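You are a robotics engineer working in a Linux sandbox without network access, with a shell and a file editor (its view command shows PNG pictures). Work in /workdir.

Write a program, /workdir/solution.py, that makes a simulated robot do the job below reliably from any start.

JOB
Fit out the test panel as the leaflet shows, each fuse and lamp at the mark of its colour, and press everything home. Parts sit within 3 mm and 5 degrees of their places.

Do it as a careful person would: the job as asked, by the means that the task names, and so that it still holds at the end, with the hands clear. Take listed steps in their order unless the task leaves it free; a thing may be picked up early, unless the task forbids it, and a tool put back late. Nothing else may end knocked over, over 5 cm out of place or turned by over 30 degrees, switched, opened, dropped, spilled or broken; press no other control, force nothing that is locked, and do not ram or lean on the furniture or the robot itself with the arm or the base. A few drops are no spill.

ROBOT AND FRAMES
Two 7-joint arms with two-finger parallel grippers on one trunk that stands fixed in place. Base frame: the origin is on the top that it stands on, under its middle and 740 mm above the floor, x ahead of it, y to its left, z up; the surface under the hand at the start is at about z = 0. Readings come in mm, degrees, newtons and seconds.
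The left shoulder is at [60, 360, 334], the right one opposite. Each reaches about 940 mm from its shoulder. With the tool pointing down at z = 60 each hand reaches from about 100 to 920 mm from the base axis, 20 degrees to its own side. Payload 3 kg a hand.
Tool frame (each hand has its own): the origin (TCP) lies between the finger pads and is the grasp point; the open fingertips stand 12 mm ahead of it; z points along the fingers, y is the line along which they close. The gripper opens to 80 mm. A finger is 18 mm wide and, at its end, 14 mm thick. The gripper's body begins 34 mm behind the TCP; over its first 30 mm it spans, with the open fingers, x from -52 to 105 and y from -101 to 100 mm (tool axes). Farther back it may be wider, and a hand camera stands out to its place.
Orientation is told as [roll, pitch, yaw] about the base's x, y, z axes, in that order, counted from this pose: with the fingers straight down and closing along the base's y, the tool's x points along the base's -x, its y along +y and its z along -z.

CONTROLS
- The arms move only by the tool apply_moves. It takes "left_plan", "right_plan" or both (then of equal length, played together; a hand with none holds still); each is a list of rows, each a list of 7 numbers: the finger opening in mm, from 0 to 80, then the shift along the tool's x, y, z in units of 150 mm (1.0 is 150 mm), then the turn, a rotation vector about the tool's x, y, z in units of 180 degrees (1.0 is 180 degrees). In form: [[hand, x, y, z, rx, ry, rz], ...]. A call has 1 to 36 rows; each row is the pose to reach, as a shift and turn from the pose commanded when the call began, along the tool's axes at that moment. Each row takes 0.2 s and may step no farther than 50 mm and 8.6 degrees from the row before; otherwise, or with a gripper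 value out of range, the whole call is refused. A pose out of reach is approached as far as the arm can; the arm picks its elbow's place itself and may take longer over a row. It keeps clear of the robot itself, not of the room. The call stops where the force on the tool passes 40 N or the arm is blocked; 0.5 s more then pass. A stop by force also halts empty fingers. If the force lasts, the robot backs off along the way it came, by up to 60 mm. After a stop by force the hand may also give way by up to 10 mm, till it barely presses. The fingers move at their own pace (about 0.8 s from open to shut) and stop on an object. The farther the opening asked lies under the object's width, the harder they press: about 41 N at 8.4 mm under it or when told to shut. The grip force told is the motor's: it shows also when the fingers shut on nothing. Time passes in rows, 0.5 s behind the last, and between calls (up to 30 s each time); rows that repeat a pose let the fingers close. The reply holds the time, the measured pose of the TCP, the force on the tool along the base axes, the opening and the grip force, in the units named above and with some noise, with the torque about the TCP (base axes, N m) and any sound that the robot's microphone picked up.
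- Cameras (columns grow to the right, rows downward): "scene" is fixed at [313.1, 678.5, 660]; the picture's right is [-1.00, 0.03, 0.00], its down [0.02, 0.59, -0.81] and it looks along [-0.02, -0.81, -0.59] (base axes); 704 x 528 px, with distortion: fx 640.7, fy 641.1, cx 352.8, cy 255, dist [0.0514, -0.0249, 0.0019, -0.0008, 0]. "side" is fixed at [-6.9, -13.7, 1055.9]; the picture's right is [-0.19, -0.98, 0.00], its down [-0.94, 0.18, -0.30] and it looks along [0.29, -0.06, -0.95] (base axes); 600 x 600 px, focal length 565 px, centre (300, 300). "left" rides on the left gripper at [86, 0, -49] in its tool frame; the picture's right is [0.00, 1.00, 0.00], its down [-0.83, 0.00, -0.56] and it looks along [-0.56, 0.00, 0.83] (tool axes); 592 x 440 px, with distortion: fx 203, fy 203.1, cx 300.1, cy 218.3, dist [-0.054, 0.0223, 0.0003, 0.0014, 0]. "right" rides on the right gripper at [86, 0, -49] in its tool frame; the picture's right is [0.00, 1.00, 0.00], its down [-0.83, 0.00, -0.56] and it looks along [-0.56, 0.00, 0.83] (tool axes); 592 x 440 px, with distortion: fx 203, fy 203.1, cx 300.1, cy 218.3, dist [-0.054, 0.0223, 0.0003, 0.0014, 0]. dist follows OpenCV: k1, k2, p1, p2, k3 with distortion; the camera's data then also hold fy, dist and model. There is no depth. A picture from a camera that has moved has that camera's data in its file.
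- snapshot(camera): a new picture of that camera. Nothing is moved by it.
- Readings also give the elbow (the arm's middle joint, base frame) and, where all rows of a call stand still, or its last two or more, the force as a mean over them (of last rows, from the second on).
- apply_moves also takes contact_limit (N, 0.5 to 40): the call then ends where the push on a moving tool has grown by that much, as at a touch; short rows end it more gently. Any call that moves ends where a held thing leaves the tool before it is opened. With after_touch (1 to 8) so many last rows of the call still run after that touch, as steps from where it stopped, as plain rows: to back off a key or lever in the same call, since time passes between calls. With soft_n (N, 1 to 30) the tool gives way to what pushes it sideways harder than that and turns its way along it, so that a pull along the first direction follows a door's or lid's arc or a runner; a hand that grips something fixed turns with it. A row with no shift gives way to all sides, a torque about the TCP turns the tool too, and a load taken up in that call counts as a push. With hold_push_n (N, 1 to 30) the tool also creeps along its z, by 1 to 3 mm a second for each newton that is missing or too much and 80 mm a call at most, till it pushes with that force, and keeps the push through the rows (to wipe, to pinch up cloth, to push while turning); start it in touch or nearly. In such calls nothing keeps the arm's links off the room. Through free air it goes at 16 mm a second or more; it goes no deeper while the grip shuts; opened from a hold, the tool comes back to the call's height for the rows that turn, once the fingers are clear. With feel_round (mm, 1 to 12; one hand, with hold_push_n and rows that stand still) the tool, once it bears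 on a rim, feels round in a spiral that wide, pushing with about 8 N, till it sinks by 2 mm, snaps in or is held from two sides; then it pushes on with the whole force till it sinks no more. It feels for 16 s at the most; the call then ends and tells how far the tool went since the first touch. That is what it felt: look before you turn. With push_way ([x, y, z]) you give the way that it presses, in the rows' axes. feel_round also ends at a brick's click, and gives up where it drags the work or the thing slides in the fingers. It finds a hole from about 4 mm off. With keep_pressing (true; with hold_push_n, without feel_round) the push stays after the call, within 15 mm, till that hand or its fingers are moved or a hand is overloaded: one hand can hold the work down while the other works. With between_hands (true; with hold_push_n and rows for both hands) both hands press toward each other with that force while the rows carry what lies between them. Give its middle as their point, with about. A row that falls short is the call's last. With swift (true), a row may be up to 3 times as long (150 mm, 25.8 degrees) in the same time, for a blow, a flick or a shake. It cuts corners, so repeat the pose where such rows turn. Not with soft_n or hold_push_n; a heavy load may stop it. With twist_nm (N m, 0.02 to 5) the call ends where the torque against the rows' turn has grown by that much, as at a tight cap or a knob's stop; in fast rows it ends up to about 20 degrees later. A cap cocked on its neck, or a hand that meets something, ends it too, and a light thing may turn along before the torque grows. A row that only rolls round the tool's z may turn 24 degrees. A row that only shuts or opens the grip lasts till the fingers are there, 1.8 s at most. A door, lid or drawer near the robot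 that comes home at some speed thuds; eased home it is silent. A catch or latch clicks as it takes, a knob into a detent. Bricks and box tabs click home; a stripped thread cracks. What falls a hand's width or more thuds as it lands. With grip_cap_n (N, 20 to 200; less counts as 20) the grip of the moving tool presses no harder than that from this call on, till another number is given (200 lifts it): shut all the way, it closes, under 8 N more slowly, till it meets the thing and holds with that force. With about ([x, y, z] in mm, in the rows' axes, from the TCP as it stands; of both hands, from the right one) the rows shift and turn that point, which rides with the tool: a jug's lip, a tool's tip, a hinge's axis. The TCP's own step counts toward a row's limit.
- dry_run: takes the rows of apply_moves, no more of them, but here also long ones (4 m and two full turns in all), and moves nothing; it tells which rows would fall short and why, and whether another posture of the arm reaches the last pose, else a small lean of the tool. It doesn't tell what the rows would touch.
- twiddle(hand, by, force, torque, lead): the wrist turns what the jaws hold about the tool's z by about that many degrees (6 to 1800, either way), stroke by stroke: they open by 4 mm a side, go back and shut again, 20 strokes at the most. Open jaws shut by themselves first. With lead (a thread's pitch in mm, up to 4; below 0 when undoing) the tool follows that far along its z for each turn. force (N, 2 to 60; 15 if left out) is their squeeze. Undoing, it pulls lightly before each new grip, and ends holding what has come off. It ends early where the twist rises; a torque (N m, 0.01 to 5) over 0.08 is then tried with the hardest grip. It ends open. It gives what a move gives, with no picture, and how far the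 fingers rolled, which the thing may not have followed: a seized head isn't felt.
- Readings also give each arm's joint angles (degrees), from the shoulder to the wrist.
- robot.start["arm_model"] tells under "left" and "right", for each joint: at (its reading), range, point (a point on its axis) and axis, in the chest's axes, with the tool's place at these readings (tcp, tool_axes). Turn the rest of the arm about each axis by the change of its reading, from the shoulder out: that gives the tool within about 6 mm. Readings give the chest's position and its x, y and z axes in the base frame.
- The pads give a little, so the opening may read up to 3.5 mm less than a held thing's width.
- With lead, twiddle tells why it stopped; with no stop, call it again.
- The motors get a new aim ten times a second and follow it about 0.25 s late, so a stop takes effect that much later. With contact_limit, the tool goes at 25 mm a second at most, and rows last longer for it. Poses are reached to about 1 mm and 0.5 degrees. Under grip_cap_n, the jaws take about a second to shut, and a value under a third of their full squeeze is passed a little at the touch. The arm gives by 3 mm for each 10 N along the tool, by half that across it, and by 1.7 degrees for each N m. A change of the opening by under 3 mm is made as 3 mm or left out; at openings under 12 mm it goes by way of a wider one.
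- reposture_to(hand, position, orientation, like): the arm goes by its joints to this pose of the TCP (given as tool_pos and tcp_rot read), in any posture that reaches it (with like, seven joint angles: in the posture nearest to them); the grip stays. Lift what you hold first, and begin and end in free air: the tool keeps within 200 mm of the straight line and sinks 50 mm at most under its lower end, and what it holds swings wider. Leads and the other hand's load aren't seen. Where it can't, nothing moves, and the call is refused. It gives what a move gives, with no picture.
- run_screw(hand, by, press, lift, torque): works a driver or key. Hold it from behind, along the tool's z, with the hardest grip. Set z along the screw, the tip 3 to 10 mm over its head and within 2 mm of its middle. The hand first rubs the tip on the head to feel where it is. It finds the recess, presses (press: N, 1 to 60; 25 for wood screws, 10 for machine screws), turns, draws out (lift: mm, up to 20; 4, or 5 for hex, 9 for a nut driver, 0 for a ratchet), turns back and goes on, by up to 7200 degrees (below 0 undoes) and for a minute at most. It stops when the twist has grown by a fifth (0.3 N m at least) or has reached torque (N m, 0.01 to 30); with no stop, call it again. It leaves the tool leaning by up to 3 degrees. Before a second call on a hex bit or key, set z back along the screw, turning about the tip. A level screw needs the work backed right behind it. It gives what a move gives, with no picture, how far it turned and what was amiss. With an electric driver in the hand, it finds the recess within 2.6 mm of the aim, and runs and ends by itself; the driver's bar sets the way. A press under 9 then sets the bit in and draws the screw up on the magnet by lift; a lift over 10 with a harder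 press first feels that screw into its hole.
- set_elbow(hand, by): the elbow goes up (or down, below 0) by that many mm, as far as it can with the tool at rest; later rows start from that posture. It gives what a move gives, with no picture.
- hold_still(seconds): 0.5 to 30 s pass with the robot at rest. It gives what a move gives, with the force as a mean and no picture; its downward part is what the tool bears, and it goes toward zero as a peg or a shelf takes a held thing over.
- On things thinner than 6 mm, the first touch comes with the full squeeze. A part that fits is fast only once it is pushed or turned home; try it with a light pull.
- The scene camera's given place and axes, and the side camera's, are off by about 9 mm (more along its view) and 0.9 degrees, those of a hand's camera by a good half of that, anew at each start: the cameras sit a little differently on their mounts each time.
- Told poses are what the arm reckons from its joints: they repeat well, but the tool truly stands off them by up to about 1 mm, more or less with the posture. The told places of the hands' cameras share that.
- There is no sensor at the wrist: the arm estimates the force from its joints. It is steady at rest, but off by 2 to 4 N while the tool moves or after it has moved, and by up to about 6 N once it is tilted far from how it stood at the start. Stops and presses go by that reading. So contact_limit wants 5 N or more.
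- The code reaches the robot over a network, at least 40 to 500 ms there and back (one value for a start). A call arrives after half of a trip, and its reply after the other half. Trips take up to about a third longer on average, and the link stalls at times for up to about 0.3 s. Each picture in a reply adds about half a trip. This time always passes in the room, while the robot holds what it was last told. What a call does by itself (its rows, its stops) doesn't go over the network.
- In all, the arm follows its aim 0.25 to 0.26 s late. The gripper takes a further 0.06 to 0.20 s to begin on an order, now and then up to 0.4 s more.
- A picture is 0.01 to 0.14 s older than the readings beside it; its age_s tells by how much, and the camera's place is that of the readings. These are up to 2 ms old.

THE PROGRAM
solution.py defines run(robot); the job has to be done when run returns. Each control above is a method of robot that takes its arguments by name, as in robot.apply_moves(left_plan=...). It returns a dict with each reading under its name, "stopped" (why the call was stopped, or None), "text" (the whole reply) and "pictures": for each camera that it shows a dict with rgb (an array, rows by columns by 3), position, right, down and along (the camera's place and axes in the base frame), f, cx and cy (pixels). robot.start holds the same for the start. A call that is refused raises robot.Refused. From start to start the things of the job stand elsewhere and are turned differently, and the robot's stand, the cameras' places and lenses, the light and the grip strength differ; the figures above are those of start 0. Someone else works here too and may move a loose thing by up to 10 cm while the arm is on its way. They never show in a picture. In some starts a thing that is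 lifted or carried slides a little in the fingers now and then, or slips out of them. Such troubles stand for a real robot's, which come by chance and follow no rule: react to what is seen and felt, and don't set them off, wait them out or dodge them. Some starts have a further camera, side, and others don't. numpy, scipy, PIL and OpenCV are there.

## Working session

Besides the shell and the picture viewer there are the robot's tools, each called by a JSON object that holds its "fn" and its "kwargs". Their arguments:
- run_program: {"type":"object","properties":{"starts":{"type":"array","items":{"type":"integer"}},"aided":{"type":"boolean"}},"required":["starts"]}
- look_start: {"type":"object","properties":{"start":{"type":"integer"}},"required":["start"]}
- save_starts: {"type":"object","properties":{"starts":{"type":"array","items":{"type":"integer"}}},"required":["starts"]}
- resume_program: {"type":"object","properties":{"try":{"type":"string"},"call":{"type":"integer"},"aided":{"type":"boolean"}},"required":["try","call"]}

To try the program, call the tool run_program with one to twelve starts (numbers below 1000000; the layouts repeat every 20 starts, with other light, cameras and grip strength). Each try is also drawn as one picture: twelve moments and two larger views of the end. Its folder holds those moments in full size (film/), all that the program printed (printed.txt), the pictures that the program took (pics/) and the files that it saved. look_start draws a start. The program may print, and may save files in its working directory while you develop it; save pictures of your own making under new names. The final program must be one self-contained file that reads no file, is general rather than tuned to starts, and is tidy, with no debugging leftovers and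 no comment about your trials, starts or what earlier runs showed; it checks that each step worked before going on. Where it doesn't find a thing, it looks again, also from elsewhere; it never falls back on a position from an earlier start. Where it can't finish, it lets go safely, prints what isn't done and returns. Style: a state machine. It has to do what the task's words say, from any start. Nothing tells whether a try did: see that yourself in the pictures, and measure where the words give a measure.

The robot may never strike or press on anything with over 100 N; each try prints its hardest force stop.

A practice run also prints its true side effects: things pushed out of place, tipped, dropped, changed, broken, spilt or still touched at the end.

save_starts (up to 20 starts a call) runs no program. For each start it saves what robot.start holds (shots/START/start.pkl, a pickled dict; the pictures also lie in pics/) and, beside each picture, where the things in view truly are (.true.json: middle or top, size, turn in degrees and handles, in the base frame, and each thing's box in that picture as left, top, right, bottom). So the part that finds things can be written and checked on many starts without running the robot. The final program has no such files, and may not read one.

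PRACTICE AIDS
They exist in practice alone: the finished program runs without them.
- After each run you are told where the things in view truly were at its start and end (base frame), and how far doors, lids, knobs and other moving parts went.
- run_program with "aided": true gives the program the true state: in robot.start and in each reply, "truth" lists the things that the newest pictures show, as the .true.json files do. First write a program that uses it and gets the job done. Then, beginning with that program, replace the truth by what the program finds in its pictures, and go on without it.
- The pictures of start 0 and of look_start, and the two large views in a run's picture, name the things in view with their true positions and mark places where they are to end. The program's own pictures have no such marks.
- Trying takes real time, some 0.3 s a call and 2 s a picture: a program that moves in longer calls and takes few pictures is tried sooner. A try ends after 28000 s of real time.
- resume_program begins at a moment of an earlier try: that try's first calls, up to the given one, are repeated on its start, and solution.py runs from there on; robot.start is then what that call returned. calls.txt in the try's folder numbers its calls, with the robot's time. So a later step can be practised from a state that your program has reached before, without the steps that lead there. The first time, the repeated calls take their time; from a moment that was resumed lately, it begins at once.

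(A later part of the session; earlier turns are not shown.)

```bash
cd /workdir; ls; ls dev runs; cat dev/base2.py; cat dev/e7.py
```

```text
dev
pics
runs
shots
solution.py
start0
dev:
ba.py
base.py
base2.py
cal0.pkl
e1.py
e2.py
e3.py
e4.py
e5.py
e6.py
e7.py
ef.py
k2.py
kin.py
m1.py
vt.py

runs:
002_start5
003_start0
004_start0
005_start0
006_start0
007_start0
008_start1
009_start2
009_start3
009_start4
009_start5
009_start6
009_start7
import numpy as np, cv2, pickle, math, time
from scipy.spatial.transform import Rotation as Rot
DOWN = np.diag([-1.0, 1.0, -1.0])
def rot(roll=0, pitch=0, yaw=0):
    return Rot.from_euler('xyz', [roll, pitch, yaw], degrees=True).as_matrix() @ DOWN
LOG=[]
STD=('stopped in row','t:','left_','right_','chest','right joints','left joints')
class Arm:
    def __init__(s, robot, side):
        s.robot, s.side = robot, side
        s.sync(robot.start); s.open=float(np.clip(robot.start[side+'_opening'],0,80))
    def sync(s, r):
        s.p = np.array(r[s.side+'_tool_pos'], float); s.R = rot(*r[s.side+'_tcp_rot']); s.last=r
        s.F=np.array(r.get(s.side+'_mean force',r[s.side+'_contact_force'])); s.w=r[s.side+'_opening']
        s.extra=[l for l in r['text'].split('\n') if not l.startswith(STD)]
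    def rows(s, d, w=(0,0,0), step=45, hold=1, **kw):
        d=s.R.T@np.array(d,float); w=np.array(w,float)
        n = max(1, int(np.ceil(max(np.linalg.norm(d)/step, np.linalg.norm(w)/8.0))))
        n=min(n,36-hold)
        rows = [[float(s.open), *(d*i/n/150), *(w*i/n/180)] for i in range(1, n+1)]
        rows += [rows[-1]]*hold
        r = s.robot.apply_moves(**{s.side+'_plan': [[float(v) for v in x] for x in rows]}, **kw)
        s.sync(r)
        if s.extra: print('   !',s.extra)
        return r
    def go(s, p=None, R=None, opening=None, **kw):
        p = s.p if p is None else np.array(p, float); R = s.R if R is None else R
        if opening is not None: s.open=opening
        return s.rows(p-s.p, Rot.from_matrix(s.R.T @ R).as_rotvec(degrees=True), **kw)
    def grip(s,o,**kw):
        s.open=o; return s.rows([0,0,0],hold=2,**kw)
    def show(s,tag):
        r=s.last; print(tag,'t',r['t'],s.p,r[s.side+'_tcp_rot'],'F',s.F.round(1),'op',s.w,r[s.side+'_gripper_force'],'J',np.round(r[s.side+'_joint angles']))
    def snap(s,tag,cam=None):
        r=s.robot.snapshot(camera=cam or s.side); r['read']=s.last; LOG.append((tag,r)); return r
def dump():
    pickle.dump(LOG, open('log.pkl','wb'))
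def truth(r,name,p):
    t=[t for t in r.get('truth',[]) if name in t['name']]
    if not t: return None
    t=min(t,key=lambda t:np.linalg.norm(np.array(t['centre'][:2])-p[:2])); return t['centre'],t['yaw'],t['tilt'],t['foot_top_z']
def run(robot):
    L=Arm(robot,'left'); R=Arm(robot,'right')
    rng=np.random.default_rng(int(abs(L.p[0]*10)))
    R.go([450,-450,300]); L.go([400,160,260]); L.snap('a','side'); L.snap('b')
    jobs=[(L,'red fuse',[280,159.3,30.5],14,15,0,[240,2],62.3,10),
          (L,'yellow fuse',[280,94.3,30.5],14,15,0,[240,-56],62.3,10),
          (L,'blue fuse',[280,224.3,30.5],14,15,0,[240,-114],62.3,10),
          (L,'cover',[400,95,45],34,15,0,[240,-114],69,27),
          (L,'cover',[400,160,45],34,15,0,[240,-56],69,27),
          (L,'cover',[400,225,45],34,15,0,[240,2],69,27),
          (L,'red pilot',[205,95,43],22,5,-20,[338,2],67,17),
          (L,'blue pilot',[205,160,44],22,25,0,[338,-114],68,17),
          (L,'yellow pilot',[205,225,44],22,25,0,[338,-56],68,17),
          (R,'small can',[325,-435,54],26,15,0,[338,-242],78,19),
          (R,'big can',[325,-355,64],35,15,0,[338,-178],88,19),
          (R,'knob',[410,-395,37],32,0,-15,[278,-210],71,14),
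          (R,'relay',[235,-355,57],28,30,0,[218,-178],82,14),
          (R,'relay',[235,-435,57],28,30,0,[218,-242],82,14)]
    for A,name,p,w,pitch,yaw,q,zh,dz in jobs:
        if name=='small can': L.go([400,250,250],rot()); R.go([400,-400,200])
        print('=====',name); p=np.array(p,float); RR=rot(0,pitch,yaw); H=130 if A is L else 165
        A.go([*A.p[:2],H]); A.go([*p[:2],H-15],RR,opening=w+14); r=A.last if truth(A.last,name,p) and name not in('small can','knob') else A.snap(name+' pre')
        for k in range(3):
            t=truth(A.last if k else r,name,p)
            if t and np.linalg.norm(t[0][:2]-p[:2])>1.1: print('MOVED',k,t); p[:2]=t[0][:2]; A.go([*p[:2],A.p[2]],RR)
            A.go(p+[0,0,(45,14,14)[k]],RR,step=25)
        A.go(p,RR,step=6,contact_limit=10)
        A.grip(0); w0=A.w; t0=truth(A.last,name,p); rel0=np.array(t0[0])-A.p
        A.rows([0,0,20],step=8); A.go([*p[:2],H],RR); t1=truth(A.last,name,A.p); w1=A.w
        rel1=np.array(t1[0])-A.p
        off=rng.normal(size=2); off*=0.3/np.linalg.norm(off); q=np.array(q)+off
        A.go([*q,H],RR); A.go([*q,zh+dz+4],RR,step=20); A.go([*q,zh+dz],RR); t2=truth(A.last,name,A.p)
        print('rel',rel0.round(1),t0[1:3],w0,'|',rel1.round(1),t1[1:3],w1,'|',(np.array(t2[0])-A.p).round(1),t2[1:3],A.w,'off',off.round(1))
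        if A.w<5: A.snap(name+' lost'); A.snap(name+' lost','side'); A.grip(50); continue
        A.rows([0,0,-dz],step=2.5,contact_limit=6); print('touch',(A.p-[*q,zh]).round(1),A.F.round(1),A.last['t'])
        way=[float(v) for v in A.R.T@[0,0,-1]]
        A.rows([0,0,0],hold=11,hold_push_n=22,push_way=way,soft_n=3); print('push',(A.p-[*q,zh]).round(1),A.F.round(1),A.last['t'],A.last[A.side+'_tcp_rot'])
        if A.p[2]>zh+2:
            A.rows([0,0,A.p[2]*0+3]); A.rows([0,0,0],hold=2,hold_push_n=22,push_way=way,feel_round=3); print('feel',(A.p-[*q,zh]).round(1),A.F.round(1),A.last['t'])
        A.grip(w+8); A.rows([0,0,40],step=15); print('end',end=' '); print(truth(A.last,name,A.p),truth(A.last,'test panel',np.array([280,-120]))[:2])
    R.go([*R.p[:2],170]); R.go([400,-400,250]); robot.snapshot(camera='scene')
    dump()
```

```bash
cd /workdir; cat dev/ef.py; cat dev/kin.py
```

```text
import numpy as np, cv2, pickle
from scipy.spatial.transform import Rotation as Rot
from scipy.optimize import least_squares
from scipy.ndimage import map_coordinates
class View:
    def __init__(s,pic,R,c):
        s.pic,s.R,s.c=pic,R,c
        s.img=cv2.GaussianBlur(pic['rgb'].astype(np.float32),(0,0),0.6)
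    def px(s,P):
        p=s.pic;Q=(P-s.c)@s.R;z=np.maximum(Q[...,2],1);x=Q[...,0]/z;y=Q[...,1]/z
        k1,k2,p1,p2,k3=p['dist'];r=x*x+y*y;g=1+r*(k1+r*(k2+r*k3))
        return np.stack([p['f']*(x*g+2*p1*x*y+p2*(r+2*x*x))+p['cx'],p['fy']*(y*g+p1*(r+2*y*y)+2*p2*x*y)+p['cy']],-1)
class Shape:
    def __init__(s): s.V=np.zeros((0,3));s.E=[];s.H=[]
    def add(s,P):
        n=len(s.V);s.V=np.vstack([s.V,P]);return np.arange(n,len(s.V))
    def loop(s,P):
        i=s.add(P);s.E+=list(zip(i,np.roll(i,-1)));return s
    def line(s,P):
        i=s.add(P);s.E+=list(zip(i[:-1],i[1:]));return s
    def hull(s,*P): s.H.append(s.add(np.vstack(P)));return s
def circle(x,y,z,r,n=32):
    a=np.arange(n)*2*np.pi/n;return np.c_[x+r*np.cos(a),y+r*np.sin(a),np.full(n,z)]
def rect(x,y,z,a,b): return np.array([[x+a/2,y+b/2,z],[x-a/2,y+b/2,z],[x-a/2,y-b/2,z],[x+a/2,y-b/2,z]])
def samples(v,sh,gap=2.0,trim=1.5):
    Q=(sh.V-v.c)@v.R;U=(Q[:,:2]/np.maximum(Q[:,2:],1)).astype(np.float32);E=list(sh.E)
    for h in sh.H:
        k=h[cv2.convexHull(U[h],returnPoints=False).ravel()];E+=list(zip(k,np.roll(k,-1)))
    I,J,T=[],[],[];uv=v.px(sh.V)
    for i,j in E:
        l=np.linalg.norm(uv[i]-uv[j])
        if l>400 or l<.2 or min(Q[i,2],Q[j,2])<10 : continue
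        t=np.linspace(trim/l,1-trim/l,int(l/gap)) if l>3*trim+2 else [.5]
        I+=[i]*len(t);J+=[j]*len(t);T+=list(t)
    return np.array(I,int),np.array(J,int),np.array(T)[:,None]
def measure(v,sh,reach,rowmax=275):
    I,J,T=samples(v,sh)
    if not len(I): return None
    P=sh.V[I]*(1-T)+sh.V[J]*T;u=v.px(P);d=v.px(P+(sh.V[J]-sh.V[I])*1e-3)-u;d/=np.linalg.norm(d,axis=1)[:,None]+1e-12
    n=d[:,::-1]*[1,-1];s=np.arange(-reach-1,reach+1.01,.25)
    W=(u[:,None]+n[:,None]*s[:,None]).astype(np.float32)
    prof=np.stack([map_coordinates(v.img[...,c],[W[...,1],W[...,0]],order=1,mode='nearest') for c in range(3)],-1)
    g=np.linalg.norm(prof[:,6:]-prof[:,:-6],axis=2);s=s[3:-3]
    g=cv2.GaussianBlur(g,(9,1),1.5)
    k=np.argmax(g*np.exp(-.5*(s/(reach*1.2))**2),1);ar=np.arange(len(k))
    for _ in range(4):
        k=np.clip(k,1,len(s)-2);k=k+(g[ar,k+1]>g[ar,k])-(g[ar,k-1]>g[ar,k]).astype(int)
    ok=(k>0)&(k<len(s)-1);k=np.clip(k,1,len(s)-2)
    a,b,c=g[ar,k-1],g[ar,k],g[ar,k+1];off=s[k]+.125*np.clip((a-c)/(a-2*b+c-1e-9),-1,1)
    ok&=(b>5)&(u[:,0]>6)&(u[:,0]<585)&(u[:,1]>6)&(u[:,1]<rowmax)
    return I[ok],J[ok],T[ok],(u+n*off[:,None])[ok],n[ok],np.minimum(b[ok]/25,1)
def fit(views,fn,x0,sig=5,reach=(4,3,2,1.5,1.5),rowmax=275):
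    x=np.array(x0,float);x0=x.copy()
    for r in reach:
        sh=fn(x);M=[(v,measure(v,sh,r,rowmax)) for v in views];M=[m for m in M if m[1] is not None]
        def f(x):
            V=fn(x).V
            return np.concatenate([((v.px(V[I]*(1-T)+V[J]*T)-u)*n).sum(1)*w for v,(I,J,T,u,n,w) in M]+[(x-x0)/sig*.3])
        s=least_squares(f,x,loss='cauchy',f_scale=r/4,max_nfev=8);x=s.x
    return x,np.median(abs(s.fun))
def draw(v,sh,sc=5,pad=12,size=None):
    I,J,T=samples(v,sh,1.0,0.3);u=v.px(sh.V[I]*(1-T)+sh.V[J]*T)
    c=(u.min(0)+u.max(0))/2;r=int(np.ptp(u,axis=0).max()/2+pad)
    if size: sc=size/(2*r)
    n=int(round(2*r*sc));A=np.array([[-sc,0,n/2+sc*c[0]],[0,-sc,n/2+sc*c[1]]])
    im=cv2.warpAffine(v.pic['rgb'][...,::-1].copy(),A,(n,n),flags=cv2.INTER_CUBIC)
    for q in u@A[:,:2].T+A[:,2]: cv2.circle(im,(int(round(q[0])),int(round(q[1]))),1,(0,255,0),-1)
    return im
from vt import CAL
VW={t:View(v['pic'],v['R'],v['c']) for t,v in CAL.items()}
def near(P,dmax=190,side='LR'):
    o=[]
    for t,v in VW.items():
        u=v.px(np.array(P,float))
        if t[0] in side and np.linalg.norm(v.c-P)<dmax and 60<u[0]<530 and 30<u[1]<255 and t[1]!='o': o.append(t)
    return o
def sheet(ims,n=5):
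    ims=list(ims);ims+=[ims[0]*0]*(-len(ims)%n)
    return np.vstack([np.hstack(ims[i:i+n]) for i in range(0,len(ims),n)])
import numpy as np, pickle
from scipy.spatial.transform import Rotation as Rot
from scipy.optimize import least_squares
DOWN=np.diag([-1.,1,-1])
def rot(r=0,p=0,y=0): return Rot.from_euler('xyz',[r,p,y],degrees=True).as_matrix()@DOWN
st=pickle.load(open('/workdir/shots/0/start.pkl','rb'))
def fk(side,q,pts=False):
    m=st['arm_model'][side]
    R=np.eye(3);t=np.zeros(3);P=[]
    for i in range(7):
        a=np.array(m['axis'][i]);a/=np.linalg.norm(a);p=np.array(m['point'][i])
        P.append(R@p+t+[0,0,334])
        Ri=Rot.from_rotvec(a*np.radians(q[i]-m['at'][i])).as_matrix()
        t=t+R@(p-Ri@p);R=R@Ri
    out=R@np.array(m['tcp'])+t+[0,0,334], R@np.array(m['tool_axes']).T
    return out+(np.array(P),) if pts else out
def ik(side,p,R,q0,margin=0,w=0.0):
    m=st['arm_model'][side];rg=np.array(m['range'])
    def f(q):
        pp,RR=fk(side,q)
        return np.r_[pp-p,Rot.from_matrix(R.T@RR).as_rotvec()*200,w*(q-q0)]
    s=least_squares(f,np.clip(q0,rg[:,0]+margin+.01,rg[:,1]-margin-.01),bounds=(rg[:,0]+margin,rg[:,1]-margin),max_nfev=100)
    return s.x,np.linalg.norm(s.fun[:6])
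if __name__=='__main__':
    print(fk('right',[40.4, -65.2, -62.6, 173.8, -60.2, 68.2, 34.5]))
    rng=np.random.default_rng(0)
    for p,pitch in [((235,-355,55),0),((235,-435,55),0),((235,-355,55),15),((235,-355,55),25),((235,-355,110),25),((325,-355,60),0),((225,-235,80),0),((225,-235,80),25)]:
        print(p,pitch)
        sols=[]
        for k in range(25):
            rg=np.array(st['arm_model']['right']['range'])
            q,e=ik('right',np.array(p),rot(0,pitch,0),rng.uniform(rg[:,0],rg[:,1]) if k else np.array([0,0,0,150,0,30,0.]),margin=2)
            if e<0.5: sols.append(q)
        for q in sols[:6]: print('   ',q.round(0),fk('right',q,True)[2][[3,4]].round(0).tolist())
```

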